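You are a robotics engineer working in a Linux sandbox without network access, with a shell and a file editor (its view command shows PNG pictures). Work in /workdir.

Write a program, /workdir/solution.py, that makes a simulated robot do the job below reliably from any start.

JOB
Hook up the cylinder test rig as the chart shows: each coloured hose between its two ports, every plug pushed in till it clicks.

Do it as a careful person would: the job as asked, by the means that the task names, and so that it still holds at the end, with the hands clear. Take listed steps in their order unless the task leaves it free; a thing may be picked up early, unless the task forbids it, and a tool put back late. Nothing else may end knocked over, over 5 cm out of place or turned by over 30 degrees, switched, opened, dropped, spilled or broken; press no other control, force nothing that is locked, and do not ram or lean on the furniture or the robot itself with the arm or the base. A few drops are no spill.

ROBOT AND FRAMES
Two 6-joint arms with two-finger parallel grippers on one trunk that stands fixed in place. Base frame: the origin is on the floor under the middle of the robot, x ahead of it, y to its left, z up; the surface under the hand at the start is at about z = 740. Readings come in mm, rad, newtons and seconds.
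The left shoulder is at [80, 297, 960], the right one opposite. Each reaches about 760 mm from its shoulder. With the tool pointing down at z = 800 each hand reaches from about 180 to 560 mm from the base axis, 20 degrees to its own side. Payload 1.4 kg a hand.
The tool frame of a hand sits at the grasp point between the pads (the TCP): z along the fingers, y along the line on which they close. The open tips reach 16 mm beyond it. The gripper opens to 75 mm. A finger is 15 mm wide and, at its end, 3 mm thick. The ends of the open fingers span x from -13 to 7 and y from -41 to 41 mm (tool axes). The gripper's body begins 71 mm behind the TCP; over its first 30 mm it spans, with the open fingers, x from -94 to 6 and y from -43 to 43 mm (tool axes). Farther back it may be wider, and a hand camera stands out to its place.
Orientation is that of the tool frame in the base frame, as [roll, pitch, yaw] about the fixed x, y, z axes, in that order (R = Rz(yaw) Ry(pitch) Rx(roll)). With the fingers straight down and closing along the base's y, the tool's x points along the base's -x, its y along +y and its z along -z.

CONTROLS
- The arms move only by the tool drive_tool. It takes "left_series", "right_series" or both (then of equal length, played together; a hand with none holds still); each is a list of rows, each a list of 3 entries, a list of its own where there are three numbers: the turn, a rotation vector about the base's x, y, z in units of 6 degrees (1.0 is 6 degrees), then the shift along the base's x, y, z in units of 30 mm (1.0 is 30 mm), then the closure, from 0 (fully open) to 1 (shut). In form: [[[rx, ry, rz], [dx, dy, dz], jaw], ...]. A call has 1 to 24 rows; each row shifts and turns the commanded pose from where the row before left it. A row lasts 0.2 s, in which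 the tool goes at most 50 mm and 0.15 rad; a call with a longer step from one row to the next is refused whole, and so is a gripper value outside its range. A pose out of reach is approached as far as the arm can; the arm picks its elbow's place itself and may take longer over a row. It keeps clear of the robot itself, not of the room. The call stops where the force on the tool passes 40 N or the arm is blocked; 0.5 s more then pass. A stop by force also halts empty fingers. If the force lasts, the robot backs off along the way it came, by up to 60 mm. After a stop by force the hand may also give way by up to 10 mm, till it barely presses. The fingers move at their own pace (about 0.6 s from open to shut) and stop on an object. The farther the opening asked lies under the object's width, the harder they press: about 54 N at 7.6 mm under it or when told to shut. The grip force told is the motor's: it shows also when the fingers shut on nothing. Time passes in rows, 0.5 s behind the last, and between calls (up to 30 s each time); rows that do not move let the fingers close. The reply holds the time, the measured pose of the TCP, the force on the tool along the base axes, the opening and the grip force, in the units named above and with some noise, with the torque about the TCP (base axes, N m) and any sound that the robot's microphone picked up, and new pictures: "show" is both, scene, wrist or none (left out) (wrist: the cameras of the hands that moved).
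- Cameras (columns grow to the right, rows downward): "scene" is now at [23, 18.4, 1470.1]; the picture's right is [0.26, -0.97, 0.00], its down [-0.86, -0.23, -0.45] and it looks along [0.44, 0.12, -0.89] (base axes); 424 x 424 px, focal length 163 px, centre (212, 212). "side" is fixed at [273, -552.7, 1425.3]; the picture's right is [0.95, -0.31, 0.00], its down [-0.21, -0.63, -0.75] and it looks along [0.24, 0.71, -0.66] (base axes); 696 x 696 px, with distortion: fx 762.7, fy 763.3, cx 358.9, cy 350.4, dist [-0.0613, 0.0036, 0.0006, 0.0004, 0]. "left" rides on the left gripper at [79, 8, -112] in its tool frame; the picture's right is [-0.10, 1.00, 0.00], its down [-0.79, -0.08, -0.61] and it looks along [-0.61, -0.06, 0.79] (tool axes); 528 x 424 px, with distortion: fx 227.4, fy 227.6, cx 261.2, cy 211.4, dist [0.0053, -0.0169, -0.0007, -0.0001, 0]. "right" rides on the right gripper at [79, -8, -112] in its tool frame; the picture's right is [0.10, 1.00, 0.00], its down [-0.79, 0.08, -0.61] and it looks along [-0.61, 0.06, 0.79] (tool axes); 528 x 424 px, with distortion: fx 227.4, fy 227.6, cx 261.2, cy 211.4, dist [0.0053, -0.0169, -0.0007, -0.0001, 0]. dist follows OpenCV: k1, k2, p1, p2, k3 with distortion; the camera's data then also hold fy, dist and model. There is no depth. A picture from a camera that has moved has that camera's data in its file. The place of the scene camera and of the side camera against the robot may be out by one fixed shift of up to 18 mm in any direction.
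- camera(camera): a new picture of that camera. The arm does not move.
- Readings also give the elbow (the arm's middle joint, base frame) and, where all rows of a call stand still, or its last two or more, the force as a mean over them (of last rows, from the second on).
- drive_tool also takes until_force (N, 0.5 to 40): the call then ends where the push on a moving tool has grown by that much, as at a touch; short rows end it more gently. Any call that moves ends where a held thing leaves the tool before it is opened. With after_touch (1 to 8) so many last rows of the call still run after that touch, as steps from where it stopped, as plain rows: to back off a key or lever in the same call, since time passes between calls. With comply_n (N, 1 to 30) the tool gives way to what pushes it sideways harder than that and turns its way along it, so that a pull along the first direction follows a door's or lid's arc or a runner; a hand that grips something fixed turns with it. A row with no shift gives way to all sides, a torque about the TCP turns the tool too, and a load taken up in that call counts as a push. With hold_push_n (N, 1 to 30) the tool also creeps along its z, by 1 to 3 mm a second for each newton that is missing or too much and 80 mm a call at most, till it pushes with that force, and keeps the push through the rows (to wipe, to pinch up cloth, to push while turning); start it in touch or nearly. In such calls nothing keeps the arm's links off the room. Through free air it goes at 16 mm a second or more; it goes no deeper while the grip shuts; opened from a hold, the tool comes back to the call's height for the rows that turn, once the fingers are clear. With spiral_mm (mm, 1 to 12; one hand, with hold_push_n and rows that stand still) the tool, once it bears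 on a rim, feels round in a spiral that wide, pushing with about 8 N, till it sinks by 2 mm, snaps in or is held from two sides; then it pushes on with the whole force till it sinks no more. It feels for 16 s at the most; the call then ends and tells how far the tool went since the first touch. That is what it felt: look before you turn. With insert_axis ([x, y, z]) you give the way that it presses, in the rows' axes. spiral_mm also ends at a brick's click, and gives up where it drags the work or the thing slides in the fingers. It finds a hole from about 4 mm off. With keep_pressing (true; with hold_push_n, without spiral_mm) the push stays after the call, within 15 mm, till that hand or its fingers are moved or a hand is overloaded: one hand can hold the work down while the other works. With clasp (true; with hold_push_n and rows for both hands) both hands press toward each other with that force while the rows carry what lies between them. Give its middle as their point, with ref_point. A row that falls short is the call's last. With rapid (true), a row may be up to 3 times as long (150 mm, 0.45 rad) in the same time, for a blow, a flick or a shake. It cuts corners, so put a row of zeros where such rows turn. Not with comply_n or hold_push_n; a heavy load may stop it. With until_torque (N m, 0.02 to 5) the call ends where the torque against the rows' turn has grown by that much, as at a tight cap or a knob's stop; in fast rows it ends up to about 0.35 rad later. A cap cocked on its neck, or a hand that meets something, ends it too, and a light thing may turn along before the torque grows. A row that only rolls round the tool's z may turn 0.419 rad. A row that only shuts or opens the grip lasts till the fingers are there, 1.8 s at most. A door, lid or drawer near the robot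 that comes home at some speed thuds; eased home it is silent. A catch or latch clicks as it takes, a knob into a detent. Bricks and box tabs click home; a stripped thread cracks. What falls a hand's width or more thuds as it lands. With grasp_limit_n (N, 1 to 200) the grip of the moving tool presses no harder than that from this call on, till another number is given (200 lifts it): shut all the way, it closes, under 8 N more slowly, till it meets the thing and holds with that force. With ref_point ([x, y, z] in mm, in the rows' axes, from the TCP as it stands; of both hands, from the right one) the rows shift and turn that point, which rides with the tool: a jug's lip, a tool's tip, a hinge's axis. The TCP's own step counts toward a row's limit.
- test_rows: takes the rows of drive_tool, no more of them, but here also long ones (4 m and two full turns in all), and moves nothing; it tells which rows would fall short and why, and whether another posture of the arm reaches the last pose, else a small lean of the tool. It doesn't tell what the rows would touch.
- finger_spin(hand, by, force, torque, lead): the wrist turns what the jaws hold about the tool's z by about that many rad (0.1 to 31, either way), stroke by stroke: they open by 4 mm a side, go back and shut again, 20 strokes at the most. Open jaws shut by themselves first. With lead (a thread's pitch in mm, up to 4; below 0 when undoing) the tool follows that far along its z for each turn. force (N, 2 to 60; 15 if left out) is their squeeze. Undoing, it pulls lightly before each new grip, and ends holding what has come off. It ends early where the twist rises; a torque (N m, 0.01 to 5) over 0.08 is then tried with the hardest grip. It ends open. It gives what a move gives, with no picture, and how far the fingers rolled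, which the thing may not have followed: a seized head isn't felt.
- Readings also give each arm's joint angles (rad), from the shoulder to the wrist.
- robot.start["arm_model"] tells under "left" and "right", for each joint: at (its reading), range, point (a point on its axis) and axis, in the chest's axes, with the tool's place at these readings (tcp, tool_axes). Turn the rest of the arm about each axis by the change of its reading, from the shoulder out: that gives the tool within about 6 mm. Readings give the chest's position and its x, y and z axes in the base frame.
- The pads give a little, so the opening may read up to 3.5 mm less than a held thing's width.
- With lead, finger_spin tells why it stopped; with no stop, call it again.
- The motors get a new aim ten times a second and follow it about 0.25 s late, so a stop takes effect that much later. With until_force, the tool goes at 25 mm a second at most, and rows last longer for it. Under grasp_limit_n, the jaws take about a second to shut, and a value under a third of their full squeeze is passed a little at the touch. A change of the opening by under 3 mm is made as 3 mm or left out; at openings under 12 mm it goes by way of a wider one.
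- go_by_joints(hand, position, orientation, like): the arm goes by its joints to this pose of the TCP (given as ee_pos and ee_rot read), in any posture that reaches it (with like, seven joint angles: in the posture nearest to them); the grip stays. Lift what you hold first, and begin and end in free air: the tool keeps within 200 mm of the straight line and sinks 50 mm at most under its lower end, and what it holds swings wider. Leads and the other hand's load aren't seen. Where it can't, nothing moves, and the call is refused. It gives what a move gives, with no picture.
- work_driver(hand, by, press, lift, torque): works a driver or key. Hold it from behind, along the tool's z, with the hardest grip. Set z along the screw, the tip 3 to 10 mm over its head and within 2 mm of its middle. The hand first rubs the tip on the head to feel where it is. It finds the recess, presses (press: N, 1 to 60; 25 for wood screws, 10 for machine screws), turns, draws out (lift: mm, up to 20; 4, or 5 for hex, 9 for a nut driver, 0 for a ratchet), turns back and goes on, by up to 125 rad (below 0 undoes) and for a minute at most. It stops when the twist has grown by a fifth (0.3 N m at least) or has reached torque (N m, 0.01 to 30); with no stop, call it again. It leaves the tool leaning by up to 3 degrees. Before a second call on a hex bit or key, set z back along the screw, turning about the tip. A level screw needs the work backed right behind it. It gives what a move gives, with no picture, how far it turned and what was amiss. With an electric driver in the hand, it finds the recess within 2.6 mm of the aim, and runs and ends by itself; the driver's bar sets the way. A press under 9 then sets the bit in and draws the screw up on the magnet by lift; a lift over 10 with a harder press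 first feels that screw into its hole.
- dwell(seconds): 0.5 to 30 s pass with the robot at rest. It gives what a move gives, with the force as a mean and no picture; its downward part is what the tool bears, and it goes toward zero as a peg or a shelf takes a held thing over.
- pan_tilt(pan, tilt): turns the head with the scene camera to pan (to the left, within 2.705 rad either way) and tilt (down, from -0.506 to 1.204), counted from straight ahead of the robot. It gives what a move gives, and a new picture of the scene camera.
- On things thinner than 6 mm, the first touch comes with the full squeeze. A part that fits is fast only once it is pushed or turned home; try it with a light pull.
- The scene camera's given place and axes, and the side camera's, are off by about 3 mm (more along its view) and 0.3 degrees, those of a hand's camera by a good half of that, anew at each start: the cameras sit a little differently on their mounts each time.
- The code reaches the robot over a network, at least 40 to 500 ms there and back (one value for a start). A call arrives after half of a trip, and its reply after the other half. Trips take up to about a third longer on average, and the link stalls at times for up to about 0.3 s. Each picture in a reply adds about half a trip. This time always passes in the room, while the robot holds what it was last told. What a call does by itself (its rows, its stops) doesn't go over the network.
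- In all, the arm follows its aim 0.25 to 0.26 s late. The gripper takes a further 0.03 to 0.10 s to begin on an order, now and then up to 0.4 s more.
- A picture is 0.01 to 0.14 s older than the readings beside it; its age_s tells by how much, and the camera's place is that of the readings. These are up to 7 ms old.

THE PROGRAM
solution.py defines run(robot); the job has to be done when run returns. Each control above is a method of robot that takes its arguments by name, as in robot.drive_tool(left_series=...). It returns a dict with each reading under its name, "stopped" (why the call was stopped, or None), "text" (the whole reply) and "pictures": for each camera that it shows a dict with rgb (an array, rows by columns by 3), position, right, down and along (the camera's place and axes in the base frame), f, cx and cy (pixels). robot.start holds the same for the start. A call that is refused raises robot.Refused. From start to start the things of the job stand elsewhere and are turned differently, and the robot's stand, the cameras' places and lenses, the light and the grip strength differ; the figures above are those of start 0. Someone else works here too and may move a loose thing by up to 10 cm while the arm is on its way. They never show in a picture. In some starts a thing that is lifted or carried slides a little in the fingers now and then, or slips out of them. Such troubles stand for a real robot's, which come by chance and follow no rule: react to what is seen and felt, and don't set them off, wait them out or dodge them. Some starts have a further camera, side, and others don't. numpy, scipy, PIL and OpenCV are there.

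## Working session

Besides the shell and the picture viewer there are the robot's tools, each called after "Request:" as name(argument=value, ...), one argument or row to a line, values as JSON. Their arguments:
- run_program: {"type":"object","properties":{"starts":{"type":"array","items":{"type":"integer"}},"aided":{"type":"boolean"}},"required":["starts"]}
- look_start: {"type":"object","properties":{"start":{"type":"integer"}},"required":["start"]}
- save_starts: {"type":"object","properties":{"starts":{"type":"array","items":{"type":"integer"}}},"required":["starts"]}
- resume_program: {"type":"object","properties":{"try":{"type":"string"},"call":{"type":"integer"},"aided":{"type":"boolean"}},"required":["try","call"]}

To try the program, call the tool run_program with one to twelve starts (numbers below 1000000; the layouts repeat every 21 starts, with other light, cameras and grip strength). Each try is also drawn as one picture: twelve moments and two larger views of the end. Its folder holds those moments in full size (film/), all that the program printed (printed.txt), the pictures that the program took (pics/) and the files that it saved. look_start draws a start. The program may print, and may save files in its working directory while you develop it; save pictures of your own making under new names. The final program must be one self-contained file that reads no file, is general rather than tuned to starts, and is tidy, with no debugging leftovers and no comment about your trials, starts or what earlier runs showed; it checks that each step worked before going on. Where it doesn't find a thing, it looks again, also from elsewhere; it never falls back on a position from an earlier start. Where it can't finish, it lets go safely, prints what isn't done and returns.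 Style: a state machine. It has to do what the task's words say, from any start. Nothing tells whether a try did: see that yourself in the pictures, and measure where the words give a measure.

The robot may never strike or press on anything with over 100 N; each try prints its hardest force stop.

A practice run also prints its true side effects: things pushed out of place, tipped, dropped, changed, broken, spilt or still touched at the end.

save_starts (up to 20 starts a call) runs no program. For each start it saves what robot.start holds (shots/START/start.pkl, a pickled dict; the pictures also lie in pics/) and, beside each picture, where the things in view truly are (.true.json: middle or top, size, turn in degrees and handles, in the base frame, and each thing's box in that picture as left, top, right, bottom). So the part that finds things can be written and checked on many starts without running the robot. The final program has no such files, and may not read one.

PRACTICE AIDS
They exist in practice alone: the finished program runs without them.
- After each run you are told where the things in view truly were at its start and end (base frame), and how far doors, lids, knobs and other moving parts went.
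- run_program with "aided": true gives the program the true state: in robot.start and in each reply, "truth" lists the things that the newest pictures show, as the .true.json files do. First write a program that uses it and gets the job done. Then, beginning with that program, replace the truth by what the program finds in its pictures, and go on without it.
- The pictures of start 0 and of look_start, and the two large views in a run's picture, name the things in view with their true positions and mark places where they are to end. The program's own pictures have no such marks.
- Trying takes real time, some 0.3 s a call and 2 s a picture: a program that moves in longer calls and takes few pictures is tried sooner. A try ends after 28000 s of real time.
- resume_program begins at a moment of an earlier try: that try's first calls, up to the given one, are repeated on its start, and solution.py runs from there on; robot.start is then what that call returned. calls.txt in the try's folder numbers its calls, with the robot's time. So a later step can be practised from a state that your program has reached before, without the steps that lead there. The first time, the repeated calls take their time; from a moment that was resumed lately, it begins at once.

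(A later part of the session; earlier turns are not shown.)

```bash
cd /workdir; cat dev/rig.py
```

```text
PORT_Y = dict(zip(['AIR','IN','OUT','P','A','B','1','2'],[263.,183.,128.,48.,0.,-48.,-128.,-228.]))
PORT_X, PORT_Z, HOLE_R = -11.2, 40.0, 3.5
PORTS = np.array([[PORT_X,y,PORT_Z] for y in PORT_Y.values()])
BOXES = np.array([[[-6.5,-282,0],[83,299.5,6]],
 [[0,244,6],[44,282.5,72]],[[0,108.5,6],[50,202.5,72]],[[0,-69.5,6],[40.5,69.5,72]],
 [[0,-142,6],[56,-114,72]],[[0,-242,6],[56,-214,72]]])

def sample(img,uv):
    sh=uv.shape[:-1]; m=uv.reshape(-1,2).astype(np.float32); n=len(m)
    m=np.vstack([m,np.zeros((-n%512 or (0 if n else 512),2),np.float32)]).reshape(-1,512,2)
    o=cv2.remap(img,m[...,0],m[...,1],cv2.INTER_LINEAR,borderMode=cv2.BORDER_REPLICATE)
    return o.reshape(-1,*img.shape[2:])[:n].reshape(sh+img.shape[2:])

def port_spots(img):
    """dark discs in brass rings: (u, v, radius, strength)"""
    o=np.log(img[...,0]+12)+1.0*np.log((img[...,0]+12)/(img[...,2]+12))
    br=np.log((img[...,0]+12)/(img[...,2]+12))
    best=np.zeros(o.shape,np.float32); rad=np.zeros(o.shape,np.float32)
    for r in (1.6,2.1,2.8,3.6,4.6,6.0):
        b=cv2.GaussianBlur(o,(0,0),0.3*r); bb=cv2.GaussianBlur(br,(0,0),0.3*r); ring=None
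        for a in np.arange(8)*np.pi/4:
            M=np.float32([[1,0,1.5*r*np.cos(a)],[0,1,1.35*r*np.sin(a)]])
            s=np.minimum(cv2.warpAffine(b,M,o.shape[::-1],borderMode=cv2.BORDER_REPLICATE)-b, 2*cv2.warpAffine(bb,M,o.shape[::-1])-0.4)
            ring=s if ring is None else np.minimum(ring,s)
        rad[ring>best]=r; best=np.maximum(best,ring)
    v,u=np.nonzero((best>0.22)&(best==cv2.dilate(best,np.ones((7,7)))))
    k=np.argsort(-best[v,u])[:16]
    return np.c_[u,v,rad[v,u],best[v,u]][k]

def box_edges(c, boxes=None):
    """points, directions of rig edges seen from c"""
    boxes=BOXES if boxes is None else boxes
    pts=[];dirs=[];ids=[]
    for bi,b in enumerate(boxes):
        for a in range(3):
            i,j=(a+1)%3,(a+2)%3
            for si in (0,1):
                for sj in (0,1):
                    vi=(c[i]-b[si,i])*(2*si-1); vj=(c[j]-b[sj,j])*(2*sj-1)
                    if max(vi,vj)<8 or (min(vi,vj)>-4 and min(vi,vj)<25): continue
                    t=np.arange(b[0,a]+3,b[1,a]-2.9,10 if bi==0 and a==1 else 5)
                    p=np.zeros((len(t),3)); p[:,a]=t; p[:,i]=b[si,i]; p[:,j]=b[sj,j]
                    pts.append(p); dirs.append(np.tile(np.eye(3)[a],(len(t),1))); ids+= [(bi,a,si,sj)]*len(t)
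    pts=np.vstack(pts); dirs=np.vstack(dirs); ok=np.ones(len(pts),bool)
    d=c-pts; d[np.abs(d)<1e-6]=1e-6
    extra=np.array([[[4,-215,12],[52,-141,68]],[[5,112,73],[45,195,120]],[[3,12,73],[38,66,96]]])
    for b in np.vstack([boxes,extra]):
        t0=(b[0]+0.5-pts)/d; t1=(b[1]-0.5-pts)/d
        ok&=~((np.minimum(t0,t1).max(1)<np.maximum(t0,t1).min(1))&(np.maximum(t0,t1).min(1)>0))
    return pts[ok],dirs[ok],np.array(ids)[ok]

def find_edges(img,cam,R,c,pts,dirs,reach,free):
    Pc=(pts-c)@R; uv=cam.px(Pc); t=cam.px(Pc+dirs@R)-uv; L=np.linalg.norm(t,axis=1); t/=L[:,None]+1e-9
    n=t[:,::-1]*[1,-1]; s=np.arange(-reach-1,reach+1.01,0.5)
    g=uv[:,None,None]+s[None,:,None,None]*n[:,None,None]+np.array([-1.5,0,1.5])[None,None,:,None]*t[:,None,None]
    pr=sample(img,g).mean(2); gr=np.linalg.norm(pr[:,4:]-pr[:,:-4],axis=2)
    sc=gr*np.exp(-0.5*(s[2:-2]/reach)**2)
    k=sc.argmax(1); i=np.arange(len(k)); kk=np.clip(k,1,gr.shape[1]-2)
    a,b,d=gr[i,kk-1],gr[i,kk],gr[i,kk+1]
    off=s[2:-2][kk]+0.5*np.clip(0.5*(a-d)/np.minimum(a-2*b+d,-1e-6),-1,1)
    ok=(Pc[:,2]>30)&(np.abs(Pc[:,:2]).max(1)<1.35*Pc[:,2])&(b>0.12)&(k==kk)&(L>0.15)&(sample(free,uv+off[:,None]*n)>0.99)&(sample(free,uv)>0.99)
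    return ok,uv+off[:,None]*n,n

def find_port(img,cam,R,c,P,reach,free):
    """centre of the port's hole near its predicted place, in pixels"""
    st=0.5; m=int((reach+8)/st); g=np.arange(-m,m+1)*st
    X=P+np.stack(np.broadcast_arrays(0*g[:,None],g[None,:],g[:,None]),-1)
    Pc=(X-c)@R
    if Pc[...,2].min()<30 or np.abs(Pc[m,m,:2]).max()>1.25*Pc[m,m,2]: return None
    uv=cam.px(Pc); p=sample(img,uv)+12; fr=sample(free,uv)
    o=cv2.GaussianBlur(2*np.log(p[...,0])-np.log(p[...,2]),(0,0),1.0)
    cen=cv2.GaussianBlur(o,(0,0),2.0); r=5.3/st; k=int(8/st)
    ang=np.arange(12)*np.pi/6
    ring=np.array([np.roll(o,(int(round(r*np.sin(a))),int(round(r*np.cos(a)))),(0,1)) for a in ang])
    sc=(np.sort(ring,0)[:4].mean(0)-cen)[k:-k,k:-k]
    j,i=np.unravel_index(sc.argmax(),sc.shape)
    if sc[j,i]<0.3: return None
    q=np.array([i+k,j+k],float); ang=np.arange(24)*np.pi/12; D=np.c_[np.cos(ang),np.sin(ang)]; rr=np.arange(1.5,5.6,0.25)/st
    lin=p[...,0]*1.5-p[...,2]*0.5
    for _ in range(3):
        pr=sample(lin,q+rr[None,:,None]*D[:,None]); lo=sample(lin,q+D*1.5).mean(); hi=pr[:,-5:].max(1)
        f=np.clip((pr-lo)/np.maximum(hi-lo,1)[:,None],0,1); e=rr[-1]-f.sum(1)*(rr[1]-rr[0])
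        w=(hi-lo>10)*1.0; A=np.c_[D,np.ones(24)]
        for _ in range(3):
            x=np.linalg.lstsq(A*w[:,None],e*w,rcond=None)[0]; res=(A@x-e)*st; w=(hi-lo>10)/(1+(res/0.3)**2)
        q+=np.clip(x[:2],-3,3)
    if not 2.4<x[2]*st<4.4 or w.sum()<14 or sample(fr,q+D*3.5/st).min()<0.5: return None
    return sample(uv.astype(np.float32),q[None])[0].astype(float),x[2]*st

def solve_pose(cam,R,c,pts,uv,n,sig,prior,scale,it=6):
    R0,c0,W=prior
    for _ in range(it):
        Pc=(pts-c)@R; u=cam.px(Pc); r=((u-uv)*n).sum(1)/sig
        G=np.stack([((cam.px(Pc+e*0.1)-u)*n).sum(1)/0.1 for e in np.eye(3)],1)@R.T
        J=np.c_[-G,np.cross(G,pts-c)]/sig[:,None]
        w=1/(1+(r/scale)**2)**2
        e=np.r_[c-c0,logR(R@R0.T)]
        H=J.T@(J*w[:,None])
        d=-np.linalg.solve(H+W,J.T@(w*r)+W@e)
        c=c+d[:3]; R=rv(d[3:])@R
    return R,c,H,r,w

def track_rig(img,cam,R,c,free,W,stages=((6,8),(3,3),(2,2))):
    lg=cv2.GaussianBlur(np.sqrt(img+4)/4,(0,0),0.6); prior=(R,c,W)
    for reach,preach in stages:
        pts,dirs,ids=box_edges(c); ok,uv,n=find_edges(lg,cam,R,c,pts,dirs,reach,free)
        pts,uv,n,ids=pts[ok],uv[ok],n[ok],ids[ok]; sig=np.full(len(pts),1.0); ne=len(pts); seen={}
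        for name,P in zip(PORT_Y,PORTS):
            f=find_port(img,cam,R,c,P,preach,free)
            if f is not None:
                seen[name]=f; pts=np.vstack([pts,P,P]); uv=np.vstack([uv,f[0],f[0]]); n=np.vstack([n,np.eye(2)]); sig=np.r_[sig,.15,.15]
        scale=np.r_[np.full(ne,reach*0.6),np.full(len(pts)-ne,preach*2.5)]
        R,c,H,r,w=solve_pose(cam,R,c,pts,uv,n,sig,prior,scale)
    return dict(R=R,c=c,H=H,r=r,w=w,seen=seen,pts=pts,uv=uv,n=n,ne=ne,ids=ids)

def locate_rig(img,cam,R,c):
    """R, c: camera in a frame with the table at z=0; gives the camera in the rig's frame"""
    sp=port_spots(img); rays=cam.ray(sp[:,:2])@R.T; rays/=np.linalg.norm(rays,axis=1)[:,None]
    best=(0,None)
    bl=cv2.blur(img,(3,3))+10
    valve=np.array([[0,y,z] for y in (-60,-24,24,60) for z in (20,45,62)]); red=np.array([[0,y,z] for y in (249,277) for z in (18,66)])
    for i in range(len(sp)):
        for j in range(len(sp)):
            if rays[i,2]>-0.05 or rays[j,2]>-0.05: continue
            A=c+rays[i]*(PORT_Z-c[2])/rays[i,2]; B=c+rays[j]*(PORT_Z-c[2])/rays[j,2]
            d=A-B; L=np.linalg.norm(d)
            if d[1]<=0.8*L: continue
            for a in range(8):
                for b in range(a+1,min(a+4,8)):
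                    k=(PORTS[a,1]-PORTS[b,1])/L
                    if not 0.7<k<1.4: continue
                    Rz=rv([0,0,np.arctan2(d[0],d[1])]); Rr=Rz@R; cr=PORTS[a]+Rz@(c-A)*k
                    uv=cam.px((PORTS-cr)@Rr); D=np.linalg.norm(uv[:,None]-sp[None,:,:2],axis=2).min(1)
                    s=np.exp(-(D/6)**2).sum()
                    if s<2.4: continue
                    v=sample(bl,cam.px((valve-cr)@Rr)); r_=sample(bl,cam.px((red-cr)@Rr))
                    s+=2*(v[:,2]>1.4*v[:,0]).mean()+(r_[:,0]>1.8*r_[:,1]).mean()
                    if s>best[0]: best=(s,(Rr,cr))
    return best


FINGER=np.array([(7,0,13),(7,3,13),(-5,0,16),(-5,3,16),(-15,0,9),(-28,0,-14),(-50,0,-45),(6,0,-66),(6,24.5,-62),(6,23,-51),(6,15,-36),(6,23,-71),(6,5,-86)],float)
BODY=np.array([(6,y,z) for y,z in ((-43,-63),(43,-63),(43,-80),(-43,-80),(-37,-92),(37,-92),(-20,-103),(20,-103),(-20,-112),(20,-112))],float)
def free_mask(cam,Rt,ct,width,shape,grow=3):
    m=np.zeros(shape[:2],np.uint8)
    for P in (BODY,FINGER+[0,width/2,0],(FINGER+[0,width/2,0])*[1,-1,1]):
        cv2.fillConvexPoly(m,cv2.convexHull(np.round(cam.px((P-ct)@Rt)).astype(np.int32)),1)
    m=cv2.dilate(m,np.ones((2*grow+1,2*grow+1),np.uint8))
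    m[:2]=m[-2:]=1; m[:,:2]=m[:,-2:]=1
    return (1-m).astype(np.float32)

def mount(r,h):
    cam=Cam(r['pictures'][h]); R=rpy(r[h+'_ee_rot']); p=np.array(r[h+'_ee_pos'])
    return cam,R.T@cam.R,R.T@(cam.c-p)

def scan_pitch(img,cam,R,c,free,span=14):
    lg=cv2.GaussianBlur(np.sqrt(img+4)/4,(0,0),0.8); best=(-1,R,c); o=PORTS[4]
    pts,dirs,_=box_edges(c)
    for a in np.radians(np.arange(-span,span+.1,0.5)):
        Q=rv([0,a,0]); Ra=Q@R; ca=o+Q@(c-o)
        Pc=(pts-ca)@Ra; uv=cam.px(Pc); t=cam.px(Pc+dirs@Ra)-uv; t/=np.linalg.norm(t,axis=1)[:,None]+1e-9; n=t[:,::-1]*[1,-1]
        g=np.linalg.norm(sample(lg,uv+1.2*n)-sample(lg,uv-1.2*n),axis=1); f=(sample(free,uv)>0.99)&(Pc[:,2]>30)
        s=np.minimum(g,0.7)[f].sum()/(f.sum()+20)
        if s>best[0]: best=(s,Ra,ca)
    return best[1:]
```

```bash
cd /workdir; cat dev/arm.py dev/plug.py
```

```text
D=np.radians
LOG=[]
def say(*a):
    with open('out.txt','a') as f, np.printoptions(precision=1,suppress=True,linewidth=200): print(*a,file=f)
def skew(v): return np.array([[0,-v[2],v[1]],[v[2],0,-v[0]],[-v[1],v[0],0]])
def pose_R(P): return tool_R(P[3],P[4],P[5])
def pose_of(p,R):
    M=R@np.diag([-1.,1.,-1.]); yaw,roll,pitch=Rot.from_matrix(M).as_euler('ZXY')
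    return np.r_[p,yaw,-pitch,roll]
class View: pass
class Arm:
    SIG=np.r_[D([0.5,0.8,0.8,3,3,4]),200,200,1,D(3),2.5,2,2.5,D([.15,.15,.15])]
    NOISE=np.diag(np.r_[[0.8]*3,D([0.2]*3)]**2)
    def __init__(s,robot,name):
        s.robot=robot; s.name=name; st=robot.start; s.side=1 if name=='left' else -1
        s.kin=Kin(st['arm_model'][name],np.array(st['chest position']))
        s.x0=np.zeros(16); s.x0[6:9]=515,0,740; s.x=s.x0.copy(); s.cov=np.diag(s.SIG**2); s.obs=[]
        s.jaw=0.0; s.read(st); s.cp=s.rp.copy(); s.cR=s.rR.copy(); s.bias=np.zeros(6)
        s.cam,s.Rt,s.ct=mount(st,name); s.goal=s.pose()
    def read(s,r):
        n=s.name; s.r=r
        s.rp=np.array(r[n+'_ee_pos']); s.rR=rpy(r[n+'_ee_rot']); s.q=np.array(r[n+'_joint angles'])[Kin.J]
        s.F=np.array(r[n+'_wrist_force']); s.w=r[n+'_width']
    def tool(s,st=None,jac=False):
        q,rp,rR=st or (s.q,s.rp,s.rR); x=s.x
        p0,R0=s.kin.fk(q); p,R,J,_=s.kin.fk(q+x[:6],True); Rz=rv([0,0,-x[9]])
        p=Rz@(rp+p-p0-x[6:9]); R=Rz@R@R0.T@rR
        return (p,R,np.vstack([Rz@J[:3],Rz@J[3:]]),Rz) if jac else (p,R)
    def pose(s): return pose_of(*s.tool())
    def camera_pose(s,st=None):
        p,R,J,Rz=s.tool(st,True); d=R@(s.ct+s.x[10:13]); c=p+d
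        G=np.zeros((6,16)); G[:3,:6]=J[:3]-skew(d)@J[3:]; G[3:,:6]=J[3:]; G[:3,6:9]=-Rz
        G[:3,9]=-np.cross([0,0,1],c); G[5,9]=-1; G[:3,10:13]=R; G[3:,13:16]=R
        return R@rv(s.x[13:16])@s.Rt,c,G
    def calibrate(s):
        for _ in range(3):
            H=np.diag(s.SIG**-2); g=H@(s.x-s.x0)
            for st,R,c,C in s.obs:
                Rp,cp,G=s.camera_pose(st); e=np.r_[cp-c,logR(Rp@R.T)]; W=np.linalg.inv(C+s.NOISE)
                if len(s.obs)>3: W=W/(1+e@W@e/25)
                H=H+G.T@W@G; g=g+G.T@W@e
            s.cov=np.linalg.inv(H); s.x=s.x-s.cov@g
    def view(s,r,learn=True):
        v=View(); v.img=r['pictures'][s.name]['rgb'].astype(np.float32); v.cam=s.cam; v.w=s.w
        v.free=free_mask(s.cam,s.Rt,s.ct+s.x[10:13],s.w,v.img.shape); st=(s.q,s.rp,s.rR)
        R,c,G=s.camera_pose(); v.seen={}
        if not s.obs:
            sc,b=locate_rig(v.img,s.cam,R,c)
            if b is None: return None
            W=np.diag([1/30**2]*3+[1/0.1**2]*3)
            t=track_rig(v.img,s.cam,*b,v.free,W,((12,12),(8,8),(5,4)))
            t=track_rig(v.img,s.cam,*scan_pitch(v.img,s.cam,t['R'],t['c'],v.free),v.free,W,((3,3),(2,2),(2,2)))
        else:
            t=track_rig(v.img,s.cam,R,c,v.free,np.linalg.inv(G@s.cov@G.T+4*s.NOISE),((5,8),(3,4),(2,2),(2,2)))
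        if t and (len(t['seen'])>=2 or t['w'].sum()>60):
            say('  view',s.name,list(t['seen']),'n %d/%d'%(t['w'].sum(),t['ne']),'innov',t['c']-c,np.degrees(logR(t['R']@R.T)))
            if learn: s.obs.append((st,t['R'],t['c'],np.linalg.inv(t['H']/4+1e-6*np.eye(6)))); s.calibrate()
            R,c=t['R'],t['c']; v.seen=t['seen']
        v.R,v.c=R,c; v.tR=R@s.Rt.T@rv(-s.x[13:16]); v.tp=c-v.tR@(s.ct+s.x[10:13])
        r['view']=dict(R=R,c=c,tp=v.tp,tR=v.tR,x=s.x.copy(),h=s.name)
        return v
    def joints_for(s,P,q=None):
        Rz=rv([0,0,s.x[9]]); q=s.q if q is None else q
        q,e=s.kin.ik(Rz@P[:3]+s.x[6:9],Rz@pose_R(P),q+s.x[:6],clip=False)
        return q-s.x[:6],e
    def drive(s,rows,show='none',**kw):
        r=s.robot.drive_tool(**{s.name+'_series':rows},show=show,**kw); s.read(r); LOG.append(r); return r
    def still(s,n): return [[[0,0,0],[0,0,0],s.jaw] for _ in range(n)]
    def rows_to(s,poses,step=40,astep=0.12):
        rows=[]; q=s.q
        for P in poses:
            P=np.array(P,float); d=P-s.goal
            n=max(1,int(np.ceil(max(np.linalg.norm(d[:3])/step,np.linalg.norm(d[3:])/astep))))
            for k in range(1,n+1):
                q,e=s.joints_for(s.goal+d*k/n,q); p,R=s.kin.fk(q); p=p+s.bias[:3]; R=rv(s.bias[3:])@R
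                dp=p-s.cp; dr=logR(R@s.cR.T); m=int(np.ceil(max(np.linalg.norm(dp)/49,np.linalg.norm(dr)/0.147,1e-9)))
                rows+=[[list(dr/m/D(6)),list(dp/m/30),s.jaw]]*m; s.cp,s.cR=p,R
            s.goal=P
        return rows
    def go(s,*poses,look=False,settle=1,step=40,**kw):
        rows=s.rows_to(poses,step)+s.still(settle+look)
        while len(rows)>24: s.drive(rows[:24],**kw); rows=rows[24:]
        r=s.drive(rows,'wrist' if look else 'none',**kw)
        v=s.view(r) if look else None
        e=s.pose()-s.goal
        say(s.name,'go',np.r_[s.goal[:3],np.degrees(s.goal[3:])],'err',np.r_[e[:3],np.degrees(e[3:])],'F',s.F,'w',s.w,r['stopped'] or '')
        return v
    def trim(s,n=2,tol=0.7):
        for _ in range(n):
            p,R=s.tool(); e=np.r_[s.goal[:3]-p,logR(pose_R(s.goal)@R.T)]
            if np.linalg.norm(e[:3])<tol and np.linalg.norm(e[3:])<D(1): break
            s.bias+=e*[.8,.8,.8,.5,.5,.5]; s.go(s.goal)
def PO(x,y,z,yaw=0,pitch=30,roll=0): return np.array([x,y,z,D(yaw),D(pitch),D(roll)])
def extra(r): return [l for l in r['text'].split('\n') if not l.startswith(('left_','right_','chest','head','time')) and 'joints allow' not in l]

COLOURS=('red','yellow','green','blue')
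SLEEVE_R, SLEEVE_H = 7.5, 11.0
def ramp(x,a,b): return np.clip((x-a)/(b-a),0,1)
def colour_maps(img):
    lg=np.log(cv2.GaussianBlur(img,(0,0),0.6)+4); a=lg[...,0]-lg[...,1]; b=lg[...,1]-lg[...,2]
    wood=(a>0.03)&(a<0.4)&(b>0.2)&(b<0.6)&(img[...,0]>80)
    if wood.sum()>5000: a=a+np.clip(0.23-np.median(a[wood]),-.1,.2); b=b+np.clip(0.40-np.median(b[wood]),-.15,.15)
    lit=ramp(img.max(2),12,24)
    return {'red':ramp(a,0.5,0.8)*ramp(b,0.9,0.7)*lit,'green':ramp(a,0.05,-0.3)*ramp(b,0.22,0.35)*lit,
            'blue':ramp(b,0.1,-0.2)*ramp(b-0.7*a,-0.07,-0.15)*lit,'yellow':ramp(b,0.58,0.85)*ramp(a-0.12*b,0.27,0.19)*lit}
def axis_frame(yaw,pitch=0.0):
    cy,sy,cp,sp=np.cos(yaw),np.sin(yaw),np.cos(pitch),np.sin(pitch)
    return np.array([[cy*cp,-sy,-cy*sp],[sy*cp,cy,-sy*sp],[sp,0,cp]])
_a=np.arange(36)*np.pi/18
def rims(): return np.array([[x,SLEEVE_R*np.cos(t),SLEEVE_R*np.sin(t)] for x in (-SLEEVE_H,SLEEVE_H) for t in _a])
def project(v,P): return v.cam.px((P-v.c)@v.R)
def outline(v,s,n=64):
    """points of the sleeve's silhouette in the plug's frame, their pixels and outward normals"""
    L=rims(); uv=project(v,s[:3]+L@axis_frame(s[3],s[4]).T)
    h=cv2.convexHull(uv.astype(np.float32),returnPoints=False).ravel(); h=np.r_[h,h[0]]
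    t=np.r_[0,np.cumsum(np.linalg.norm(np.diff(uv[h],axis=0),axis=1))]; g=(np.arange(n)+.5)*t[-1]/n
    it=lambda A,g:np.stack([np.interp(g%t[-1],t,A[h,k]) for k in range(A.shape[1])],1)
    u=it(uv,g); d=it(uv,g+0.5)-it(uv,g-0.5); nn=d[:,::-1]*[1,-1]/np.linalg.norm(d,axis=1)[:,None]
    if ((u-u.mean(0))*nn).sum()<0: nn=-nn
    return it(L,g),u,nn
def plug_scores(v,m,C,yaw):
    """how well plugs at centres C with these yaws explain the colour map m"""
    d=np.c_[np.cos(yaw),np.sin(yaw),0*yaw]; e=C-v.c; e/=np.linalg.norm(e,axis=1)[:,None]
    s=np.cross(d,e); s/=np.linalg.norm(s,axis=1)[:,None]; cosv=np.abs((d*e).sum(1)); cap=SLEEVE_R*cosv/np.sqrt(1-cosv**2)
    def mean(al,la,ext):
        al=np.array(al,float); P=C[:,None]+(al[None]+ext*np.sign(al)[None]*cap[:,None])[...,None]*d[:,None]+np.array(la)[None,:,None]*s[:,None]
        uv=project(v,P); f=sample(v.free,uv)
        return (sample(m,uv)*f).sum(1),f.sum(1)
    a,n=mean([-8,-8,-8,0,0,0,8,8,8],[-5,0,5]*3,0); a2,n2=mean([-8,8],[0,0],0.7); inside=(a+a2)/(n+n2+.5)
    a,n=mean([-9,0,9]*2,[-10.5]*3+[10.5]*3,0); side=a/(n+.5)
    a,n=mean([15,15,15,21,27],[-5,0,5,0,0],1); front=(a+.3)/(n+1)
    a,n=mean([-15,-15,-22,-22],[-7,7,-7.5,7.5],0.7); neck=a/(n+.5)
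    a,n=mean([-26,-31,-36,-42],[0]*4,0); hose=(a+.3)/(n+1)
    return inside-0.7*side-0.5*front-0.5*neck+0.4*hose
def find_plugs(v,colour,z=7.5):
    m=v.maps[colour]; dt=cv2.distanceTransform(cv2.morphologyEx((m*v.free>0.5).astype(np.uint8),cv2.MORPH_CLOSE,np.ones((3,3))),cv2.DIST_L2,5)
    y,x=np.nonzero((dt>=1.9)&(dt==cv2.dilate(dt,np.ones((5,5)))))
    if not len(x): return []
    r=v.cam.ray(np.c_[x,y])@v.R.T; t=(z-v.c[2])/np.minimum(r[:,2],-1e-3); C=v.c+r*t[:,None]; size=dt[y,x]*t/v.cam.f[0]
    ok=(size>4.5)&(size<14)&(t<520)&(C[:,0]>-400)&(np.abs(C[:,1])<480)&((C[:,0]<-8)|(np.abs(C[:,1])>290)&(C[:,0]<60))
    C=C[ok][np.argsort(-size[ok])]; out=[]; done=[]
    sh=np.array([[i,j,0] for i in (-6,-3,0,3,6) for j in (-6,-3,0,3,6)]); ya=np.arange(36)*np.pi/18
    for c in C:
        if any(np.linalg.norm(c-o)<8 for o in done): continue
        done.append(c); CC=np.repeat(c+sh,36,0); Y=np.tile(ya,25); sc=plug_scores(v,m,CC,Y); k=sc.argmax()
        g=np.array([[i,j,0,a] for i in (-1.5,0,1.5) for j in (-1.5,0,1.5) for a in (-.09,0,.09)])+np.r_[CC[k],Y[k]]
        sc=plug_scores(v,m,g[:,:3],g[:,3]); k=sc.argmax()
        if sc[k]>0.6: out.append((sc[k],np.r_[g[k],0]))
    out.sort(key=lambda o:-o[0])
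    return [o for i,o in enumerate(out) if all(np.linalg.norm(o[1][:3]-p[1][:3])>14 for p in out[:i])]
def sleeve_edges(v,colour,s,reach):
    L,u,n=outline(v,s); t=np.arange(-reach-2,reach+2.01,0.5); g=u[:,None]+t[None,:,None]*n[:,None]
    pr=sample(v.soft,g); m=sample(v.maps[colour],g)
    gr=np.linalg.norm(pr[:,6:-2]-pr[:,2:-6],axis=2); dm=m[:,:-8]-m[:,8:]; t=t[4:-4]
    k=(gr*np.clip(dm,0,0.6)*np.exp(-0.5*(t/reach)**2)).argmax(1); i=np.arange(len(k))
    for _ in range(2):
        k=np.clip(k,1,len(t)-2); k=k+np.argmax([gr[i,k-1],gr[i,k],gr[i,k+1]],0)-1
    k=np.clip(k,1,len(t)-2); a,b,d=gr[i,k-1],gr[i,k],gr[i,k+1]
    off=t[k]+0.5*np.clip(0.5*(a-d)/np.minimum(a-2*b+d,-1e-6),-1,1)
    ok=(dm[i,k]>0.35)&(b>0.1)
    return L[ok],(u+off[:,None]*n)[ok],n[ok]
def fit_plug(views,colour,s,sig,reaches=(4,3,2,2)):
    s0=s.copy(); W=np.diag(np.array(sig,float)**-2.0); steps=np.diag([.1,.1,.1,.005,.005])
    for reach in reaches:
        E=[(v,)+sleeve_edges(v,colour,s,reach) for v in views]
        def res(s): return np.concatenate([((project(v,s[:3]+L@axis_frame(s[3],s[4]).T)-u)*n).sum(1) for v,L,u,n in E])
        for _ in range(3):
            r=res(s); J=np.stack([(res(s+d)-r)/d.sum() for d in steps],1); w=1/(1+(r/(0.4*reach))**2)**2
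            s=s-np.linalg.solve(J.T@(J*w[:,None])+W,J.T@(w*r)+W@(s-s0))
    return s,w.sum()/64/len(views),r
def prepare(v):
    v.maps=colour_maps(v.img); v.soft=cv2.GaussianBlur(np.sqrt(v.img+4)/4,(0,0),0.6); return v
```

```bash
cd /workdir; cat dev/e3.py dev/e4.py dev/t6.py dev/m.py dev/tr.py
```

```text
def run(robot):
    L=Arm(robot,'left'); Rr=Arm(robot,'right')
    try:
        Rr.go(PO(-215,-330,240,0,0))
        L.go(PO(-170,130,160),look=True); L.goal=L.pose()
        for P in (PO(-120,-50,120,20,25),PO(-120,180,100,-30,35),PO(-200,100,200,-10,10)): L.go(P,look=True)
        say(np.degrees(L.x[:6]),L.x[6:9],L.x[10:13])
        c=np.array([260-490,-114-96,7.5]); yaw=-85; f=np.array([np.cos(D(yaw)),np.sin(D(yaw)),0])
        c=c-3*f; g=c-8*f
        L.jaw=0.5
        L.go(PO(*g[:2],120,yaw),look=True); L.go(PO(*g[:2],45,yaw),look=True); L.trim()
        L.go(PO(*g[:2],17,yaw),step=10); L.trim(); L.go(L.goal,look=True)
        L.jaw=1; r=L.drive(L.still(3),'wrist'); L.view(r); say(r['text'])
        LOG.append(robot.camera(camera='side'))
        L.bias*=0
        L.go(PO(*g[:2],70,yaw),look=True)
        L.go(PO(-110,-48,70,0),look=True)
        L.go(PO(-56,-48,49,0)); L.trim(); L.go(L.goal,look=True)
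        LOG.append(robot.camera(camera='side'))
    finally:
        pickle.dump([robot.start]+LOG,open('log.pkl','wb')); pickle.dump((L.x,L.obs,L.cp,L.cR,L.bias,L.goal),open('state.pkl','wb'))

def run(robot):
    st0=pickle.load(open('/workdir/runs/005_start0/log.pkl','rb'))[0]
    now=robot.start; robot.start=st0
    L=Arm(robot,'left'); L.read(now); L.jaw=1
    L.x,L.obs,L.cp,L.cR,L.bias,L.goal=pickle.load(open('/workdir/runs/005_start0/state.pkl','rb')); L.calibrate()
    try:
        L.go(PO(-52,-48,47,0)); L.trim(); L.go(L.goal,look=True)
        for x in np.arange(-50,-23,2.0):
            L.go(PO(x,-48,47,0)); say(extra(L.r))
            if L.F[0]<-30: break
        L.go(L.goal,look=True)
        x1=L.goal[0]
        for x in (4,8,10,12,14):
            L.go(PO(x1-x,-48,47,0)); say(extra(L.r))
            if L.F[0]>10: break
        L.go(L.goal,look=True)
    finally:
        pickle.dump([robot.start]+LOG,open('log.pkl','wb')); pickle.dump((L.x,L.obs,L.cp,L.cR,L.bias,L.goal),open('state.pkl','wb'))
from lib0 import *
import lib0
np.set_printoptions(precision=1,suppress=True,linewidth=170)
def views(run):
    log=pickle.load(open(run+'/log.pkl','rb')); out=[]
    for r in log[1:]:
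        if 'view' in r:
            h=r['view']['h']; v=View(); v.img=r['pictures'][h]['rgb'].astype(np.float32); v.cam,Rt,ct=mount(r,h); v.R=r['view']['R']; v.c=r['view']['c']
            v.tp=r['view']['tp']; v.tR=r['view']['tR']; v.r=r; v.h=h; v.w=r[h+'_width']
            v.free=free_mask(v.cam,Rt,ct,r[h+'_width'],v.img.shape); out.append(prepare(v))
    return out
def crop(v,s,col=None,k=5,n=24):
    L,u,_=outline(v,s); x,y=np.clip(u.mean(0).astype(int),n,[528-n,424-n])
    im=cv2.resize(np.clip(v.img[y-n:y+n,x-n:x+n,::-1]*1.3,0,255).astype(np.uint8),None,fx=k,fy=k,interpolation=cv2.INTER_CUBIC)
    for p in list(u[::2])+list(project(v,s[:3]+np.outer([25,-21],axis_frame(s[3],s[4])[:,0]))): cv2.circle(im,tuple(int(a) for a in ((p-[x-n,y-n]+.5)*k-.5)*16),16,(255,255,255),-1,cv2.LINE_AA,4)
    return im[::-1,::-1].copy()
def grid(ims,cols,f='v.png'):
    ims=list(ims)
    while len(ims)%cols: ims.append(np.zeros_like(ims[0]))
    cv2.imwrite(f,np.vstack([np.hstack(ims[i:i+cols]) for i in range(0,len(ims),cols)]))
if __name__=='__main__':
    V=views('../runs/005_start0'); ims=[]
    for i,v in enumerate(V[:7]):
        for col in COLOURS:
            for sc,s in find_plugs(v,col):
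                s2,q,r=fit_plug([v],col,s,[8,8,1.5,.2,.03])
                print(i,col,round(sc,2),s2[:3]+[490,96,0]+2*axis_frame(s2[3])[:,0],np.degrees(s[3]).round(),np.degrees(s2[3:]),round(q,2),'d',np.linalg.norm(s2[:3]-v.c).round()); ims.append(crop(v,s2,k=4,n=22))
    grid(ims,9)
#!/usr/bin/env python3
# usage: m.py out cols scale [crop x0,y0,x1,y1|-] files...
import sys,cv2,numpy as np,os
out,cols,sc,crop=sys.argv[1],int(sys.argv[2]),float(sys.argv[3]),sys.argv[4]
ims=[]
for f in sys.argv[5:]:
    im=cv2.imread(f)
    if crop!='-':
        x0,y0,x1,y1=map(int,crop.split(',')); im=im[y0:y1,x0:x1]
    if 'left' in f or 'right' in f: im=im[::-1,::-1].copy()
    im=cv2.resize(im,None,fx=sc,fy=sc,interpolation=cv2.INTER_CUBIC if sc>1 else cv2.INTER_AREA)
    cv2.putText(im,os.path.basename(f)[:-4],(4,16),0,0.55,(0,255,255),2)
    ims.append(im)
h=max(i.shape[0] for i in ims); w=max(i.shape[1] for i in ims)
ims=[cv2.copyMakeBorder(i,0,h-i.shape[0],0,w-i.shape[1],0) for i in ims]
while len(ims)%cols: ims.append(np.zeros_like(ims[0]))
cv2.imwrite(out,np.vstack([np.hstack(ims[i:i+cols]) for i in range(0,len(ims),cols)]))
import json,glob
names=set()
for i in range(40):
    seen={}
    for f in glob.glob(f'shots/{i}/pics/*.true.json'):
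        for t in json.load(open(f))['things']:
            names.add(t['name'])
            if 'hose plug' in t['name']:
                seen[(t['name'][0],tuple(int(v) for v in t['centre']))]=(t['yaw'])
    print(i,' '.join(f"{k[0]}{k[1][0]},{k[1][1]},{k[1][2]-740}/{int(v)}" for k,v in sorted(seen.items())))
print(names)
```

```bash
cd /workdir; cat runs/005_start0/calls.txt | tail -12; cat runs/006_start0/out.txt | tail -45; ls runs/006_start0 runs/006_start0/*; python3 dev/tr.py | head -22
```

```text
11 23.4 s drive_tool
12 24.6 s drive_tool
13 26.0 s drive_tool
14 27.7 s drive_tool
15 28.1 s camera
16 29.8 s drive_tool
17 33.7 s drive_tool
18 35.3 s drive_tool
19 36.5 s drive_tool
20 37.6 s drive_tool
21 39.0 s drive_tool
22 39.4 s camera
left go [-52. -48.  47.   0.  30.   0.] err [ 0.1 -0.4  0.2  0.  -0.1 -0.2] F [-2.9  1.7  0.6] w 13.3 
  view left ['OUT', 'P', 'A', '1', '2'] n 178/315 innov [-0.9 -1.1  0.4] [ 0.   0.3 -0.2]
left go [-52. -48.  47.   0.  30.   0.] err [-0.2 -0.4 -0.  -0.  -0.2 -0.2] F [-3.   2.2  0.8] w 13.3 
left go [-50. -48.  47.   0.  30.   0.] err [-0.1 -1.  -0.1 -0.2 -0.  -0.2] F [-2.9  1.6  0.2] w 13.3 
[]
left go [-48. -48.  47.   0.  30.   0.] err [-1.3 -1.6 -0.4 -0.1 -0.2 -0.1] F [-2.3  2.4  0. ] w 13.3 
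[]
left go [-46. -48.  47.   0.  30.   0.] err [-2.  -1.1 -0.5 -0.1 -0.2 -0.1] F [-2.7  2.6  1. ] w 13.3 
[]
left go [-44. -48.  47.   0.  30.   0.] err [-3.6 -1.  -0.5 -0.3 -0.5  0.2] F [-4.6  1.7  2.4] w 13.3 
[]
left go [-42. -48.  47.   0.  30.   0.] err [-5.3 -0.1 -1.9 -0.2 -1.   0.5] F [-3.5  2.7  0.6] w 13.7 
[]
left go [-40. -48.  47.   0.  30.   0.] err [-7.   0.1 -2.2 -0.5 -1.4  0.3] F [-4.6  1.8  1.4] w 13.3 
[]
left go [-38. -48.  47.   0.  30.   0.] err [-8.7  0.3 -3.3 -0.5 -1.7  0.5] F [-6.3  2.6  1.6] w 13.3 
[]
left go [-36. -48.  47.   0.  30.   0.] err [-10.4   0.4  -3.4  -0.7  -2.2   0.7] F [-6.6  1.9  1.3] w 13.7 
[]
left go [-34. -48.  47.   0.  30.   0.] err [-12.6   0.6  -3.7  -0.6  -2.4   0.6] F [-5.9  1.6  2.7] w 13.3 
[]
left go [-32. -48.  47.   0.  30.   0.] err [-14.3   0.8  -4.   -0.8  -3.1   0.6] F [-6.8  2.   1.9] w 13.3 
[]
left go [-30. -48.  47.   0.  30.   0.] err [-15.6   1.2  -4.9  -1.   -3.4   0.6] F [-7.8  1.4  1.2] w 13.3 
[]
left go [-28. -48.  47.   0.  30.   0.] err [-17.5   1.4  -5.1  -1.   -3.8   0.7] F [-8.   1.1  2.2] w 13.3 
[]
left go [-26. -48.  47.   0.  30.   0.] err [-19.2   1.6  -6.2  -1.1  -4.3   0.7] F [-9.5  1.9  3.1] w 13.3 
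[]
left go [-24. -48.  47.   0.  30.   0.] err [-17.2   1.5  -7.5  -1.   -4.1   0.5] F [-5.3  2.4 -3. ] w 13.3 
[]
  view left ['P', 'A', '1', '2'] n 164/286 innov [-1.9 -1.3 -0.3] [ 0.   0.2 -0.3]
left go [-24. -48.  47.   0.  30.   0.] err [-17.6   1.5  -7.8  -1.   -4.1   0.5] F [-4.7  0.6 -2.7] w 13.3 
left go [-28. -48.  47.   0.  30.   0.] err [-11.5   2.2  -8.1  -0.8  -3.    0.8] F [ 0.9 -2.2 -1.8] w 13.3 
[]
left go [-32. -48.  47.   0.  30.   0.] err [-9.6  1.9 -7.7 -0.9 -2.5  0.7] F [ 1.5 -1.6 -0.8] w 13.3 
[]
left go [-34. -48.  47.   0.  30.   0.] err [-8.2  2.1 -7.6 -0.8 -2.3  0.7] F [ 2.5 -1.3 -3.5] w 13.3 
[]
left go [-36. -48.  47.   0.  30.   0.] err [-6.9  2.5 -7.  -0.9 -1.9  0.9] F [ 3.7 -2.3 -4.4] w 13.3 
[]
left go [-38. -48.  47.   0.  30.   0.] err [-6.   2.8 -7.  -0.9 -1.7  1. ] F [ 3.9 -1.5 -5.4] w 13.3 
[]
  view left ['OUT', 'P', 'A', '1', '2'] n 166/300 innov [ 0.6  1.4 -1.5] [0.2 0.2 0.1]
left go [-38. -48.  47.   0.  30.   0.] err [-6.3  3.  -7.4 -0.9 -1.7  1.1] F [ 4.  -0.7 -5.1] w 13.3 
runs/006_start0/calls.txt
runs/006_start0/film.png
runs/006_start0/log.pkl
runs/006_start0/out.txt
runs/006_start0/printed.txt
runs/006_start0/solution.py
runs/006_start0/state.pkl

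runs/006_start0:
calls.txt
film
film.png
log.pkl
out.txt
pics
printed.txt
solution.py
state.pkl

runs/006_start0/film:
00_0s.png
01_7s.png
02_13s.png
03_23s.png
04_30s.png
05_35s.png
06_41s.png
07_46s.png
08_52s.png
09_63s.png
10_69s.png
11_69s.png

runs/006_start0/pics:
029_side.json
029_side.png
033_left.json
033_left.png
051_left.json
051_left.png
058_left.json
058_left.png
0 b368,-168,8/-171 b462,247,8/-33 g235,197,7/-178 g260,-114,7/5 r338,406,7/-158 r454,116,8/22 y349,226,7/-146 y475,-57,7/15
1 b385,-133,8/169 b515,289,7/-20 g356,-168,8/175 g372,143,8/-2 r278,243,7/-160 r399,-44,9/9 y419,246,7/25 y524,-47,8/-167
2 b426,191,7/9 b519,-241,7/10 g342,29,7/-176 g376,-281,7/6 r419,305,7/-166 r517,8,8/40 y501,222,8/0 y510,-90,8/-177
3 b358,-363,7/-26 b461,67,7/-16 g220,-38,7/-169 g292,-341,7/13 r245,153,7/13 r348,-142,7/16 y332,-43,8/-154 y455,-328,7/19
4 b318,-153,7/-8 b377,285,7/-8 g256,97,7/-179 g276,-214,7/4 r199,-75,7/-12 r270,229,7/-13 y413,-56,7/179 y417,256,7/-1
5 b356,-327,7/-178 b446,99,8/-18 g441,14,7/-179 g471,-297,7/6 r357,175,7/-173 r415,-132,7/16 y471,141,7/7 y510,-168,7/-173
6 b331,290,8/170 b437,-120,7/40 g225,-179,7/-11 g286,127,7/164 r431,343,7/3 r443,31,7/180 y322,-120,7/157 y406,179,7/-11
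7 b300,-279,7/-10 b375,157,7/-10 g231,-142,7/-9 g283,166,7/168 r472,-110,7/1 r473,202,7/0 y339,-214,7/163 y427,85,7/-17
8 b305,332,7/13 b412,-97,7/-163 g168,-122,7/-9 g207,187,7/-8 r194,-44,7/-19 r271,259,7/-15 y358,7,8/3 y411,314,7/172
9 b410,162,7/13 b510,-269,7/-162 g285,170,7/-176 g318,-140,7/6 r359,193,7/6 r389,-117,7/7 y449,-96,8/8 y476,214,7/177
10 b376,-291,7/-18 b506,132,7/-18 g271,-251,7/-6 g307,59,7/171 r360,-123,7/-12 r433,180,7/-13 y478,-8,7/1 y485,-320,7/-180
11 b340,302,7/14 b460,-123,7/-162 g254,-108,8/161 g351,189,8/-23 r224,201,7/-156 r356,-82,9/-14 y339,-180,7/164 y423,121,8/2
12 b350,-111,7/-7 b400,328,7/-7 g249,92,7/-170 g321,-211,7/14 r203,-86,7/-30 r325,199,8/162 y430,-105,7/177 y441,207,7/-2
13 b324,301,7/6 b373,-138,7/6 g234,254,7/-179 g250,-58,7/3 r278,258,7/13 r349,-45,7/15 y438,-134,7/173 y470,176,7/-6
14 b462,235,8/19 b479,-207,7/-175 g220,260,7/-162 g326,-33,7/20 r320,48,7/-1 r333,360,7/-2 y420,351,7/-171 y475,44,7/9
15 b418,45,7/2 b437,-397,7/2 g288,65,7/-173 g336,-243,7/9 r364,138,7/2 r372,-174,7/3 y494,82,7/1 y503,-230,7/-179
16 b381,221,7/-172 b439,-217,7/7 g265,-247,7/-11 g326,59,7/166 r369,-23,8/-1 r451,278,7/166 y475,-164,7/177 y487,148,7/-2
17 b424,246,7/8 b493,-190,7/8 g296,-43,7/-6 g329,267,7/172 r376,68,7/-4 r405,379,7/-5 y479,31,7/172 y515,341,7/-7
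18 b424,8,7/-15 b538,436,7/-15 g294,-148,7/-7 g342,161,8/115 r264,289,7/-159 r381,0,7/21 y477,-52,7/175 y500,259,7/-5
19 b420,204,7/-7 b475,-233,7/-4 g274,-28,7/-170 g341,-333,7/12 r329,97,7/4 r351,-215,7/6 y453,82,8/4 y455,-230,8/177
20 b248,-275,7/-14 b344,157,7/-15 g230,128,8/21 g251,-183,8/-173 r203,196,7/15 r265,-109,7/-171 y383,106,7/3 y399,-205,7/-178
21 b368,-168,8/-171 b462,247,8/-33 g235,197,7/-178 g260,-114,7/5 r338,406,7/-158 r454,116,8/22 y349,226,7/-146 y475,-57,7/15
```

View /workdir/start0/pics/000_side.png

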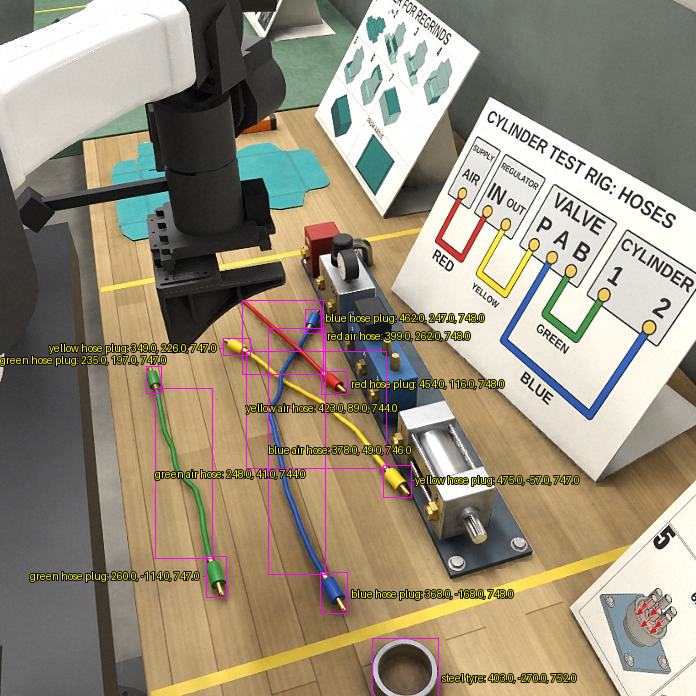

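```bash
cd /workdir; ls runs/005_start0/pics; python3 dev/m.py dev/v.png 3 2.5 180,130,380,290 runs/005_start0/pics/0*_left.png runs/006_start0/pics/0*_left.png; python3 - <<E
import cv2; im=cv2.imread('/workdir/dev/v.png'); print(im.shape)
E
```

```text
000_left.json
000_left.png
000_right.json
000_right.png
000_scene.json
000_scene.png
000_side.json
000_side.png
002_left.json
002_left.png
003_left.json
003_left.png
005_left.json
005_left.png
006_left.json
006_left.png
008_left.json
008_left.png
009_left.json
009_left.png
017_left.json
017_left.png
018_left.json
018_left.png
019_side.json
019_side.png
020_left.json
020_left.png
022_left.json
022_left.png
027_left.json
027_left.png
028_side.json
028_side.png
(2000, 1500, 3)
```

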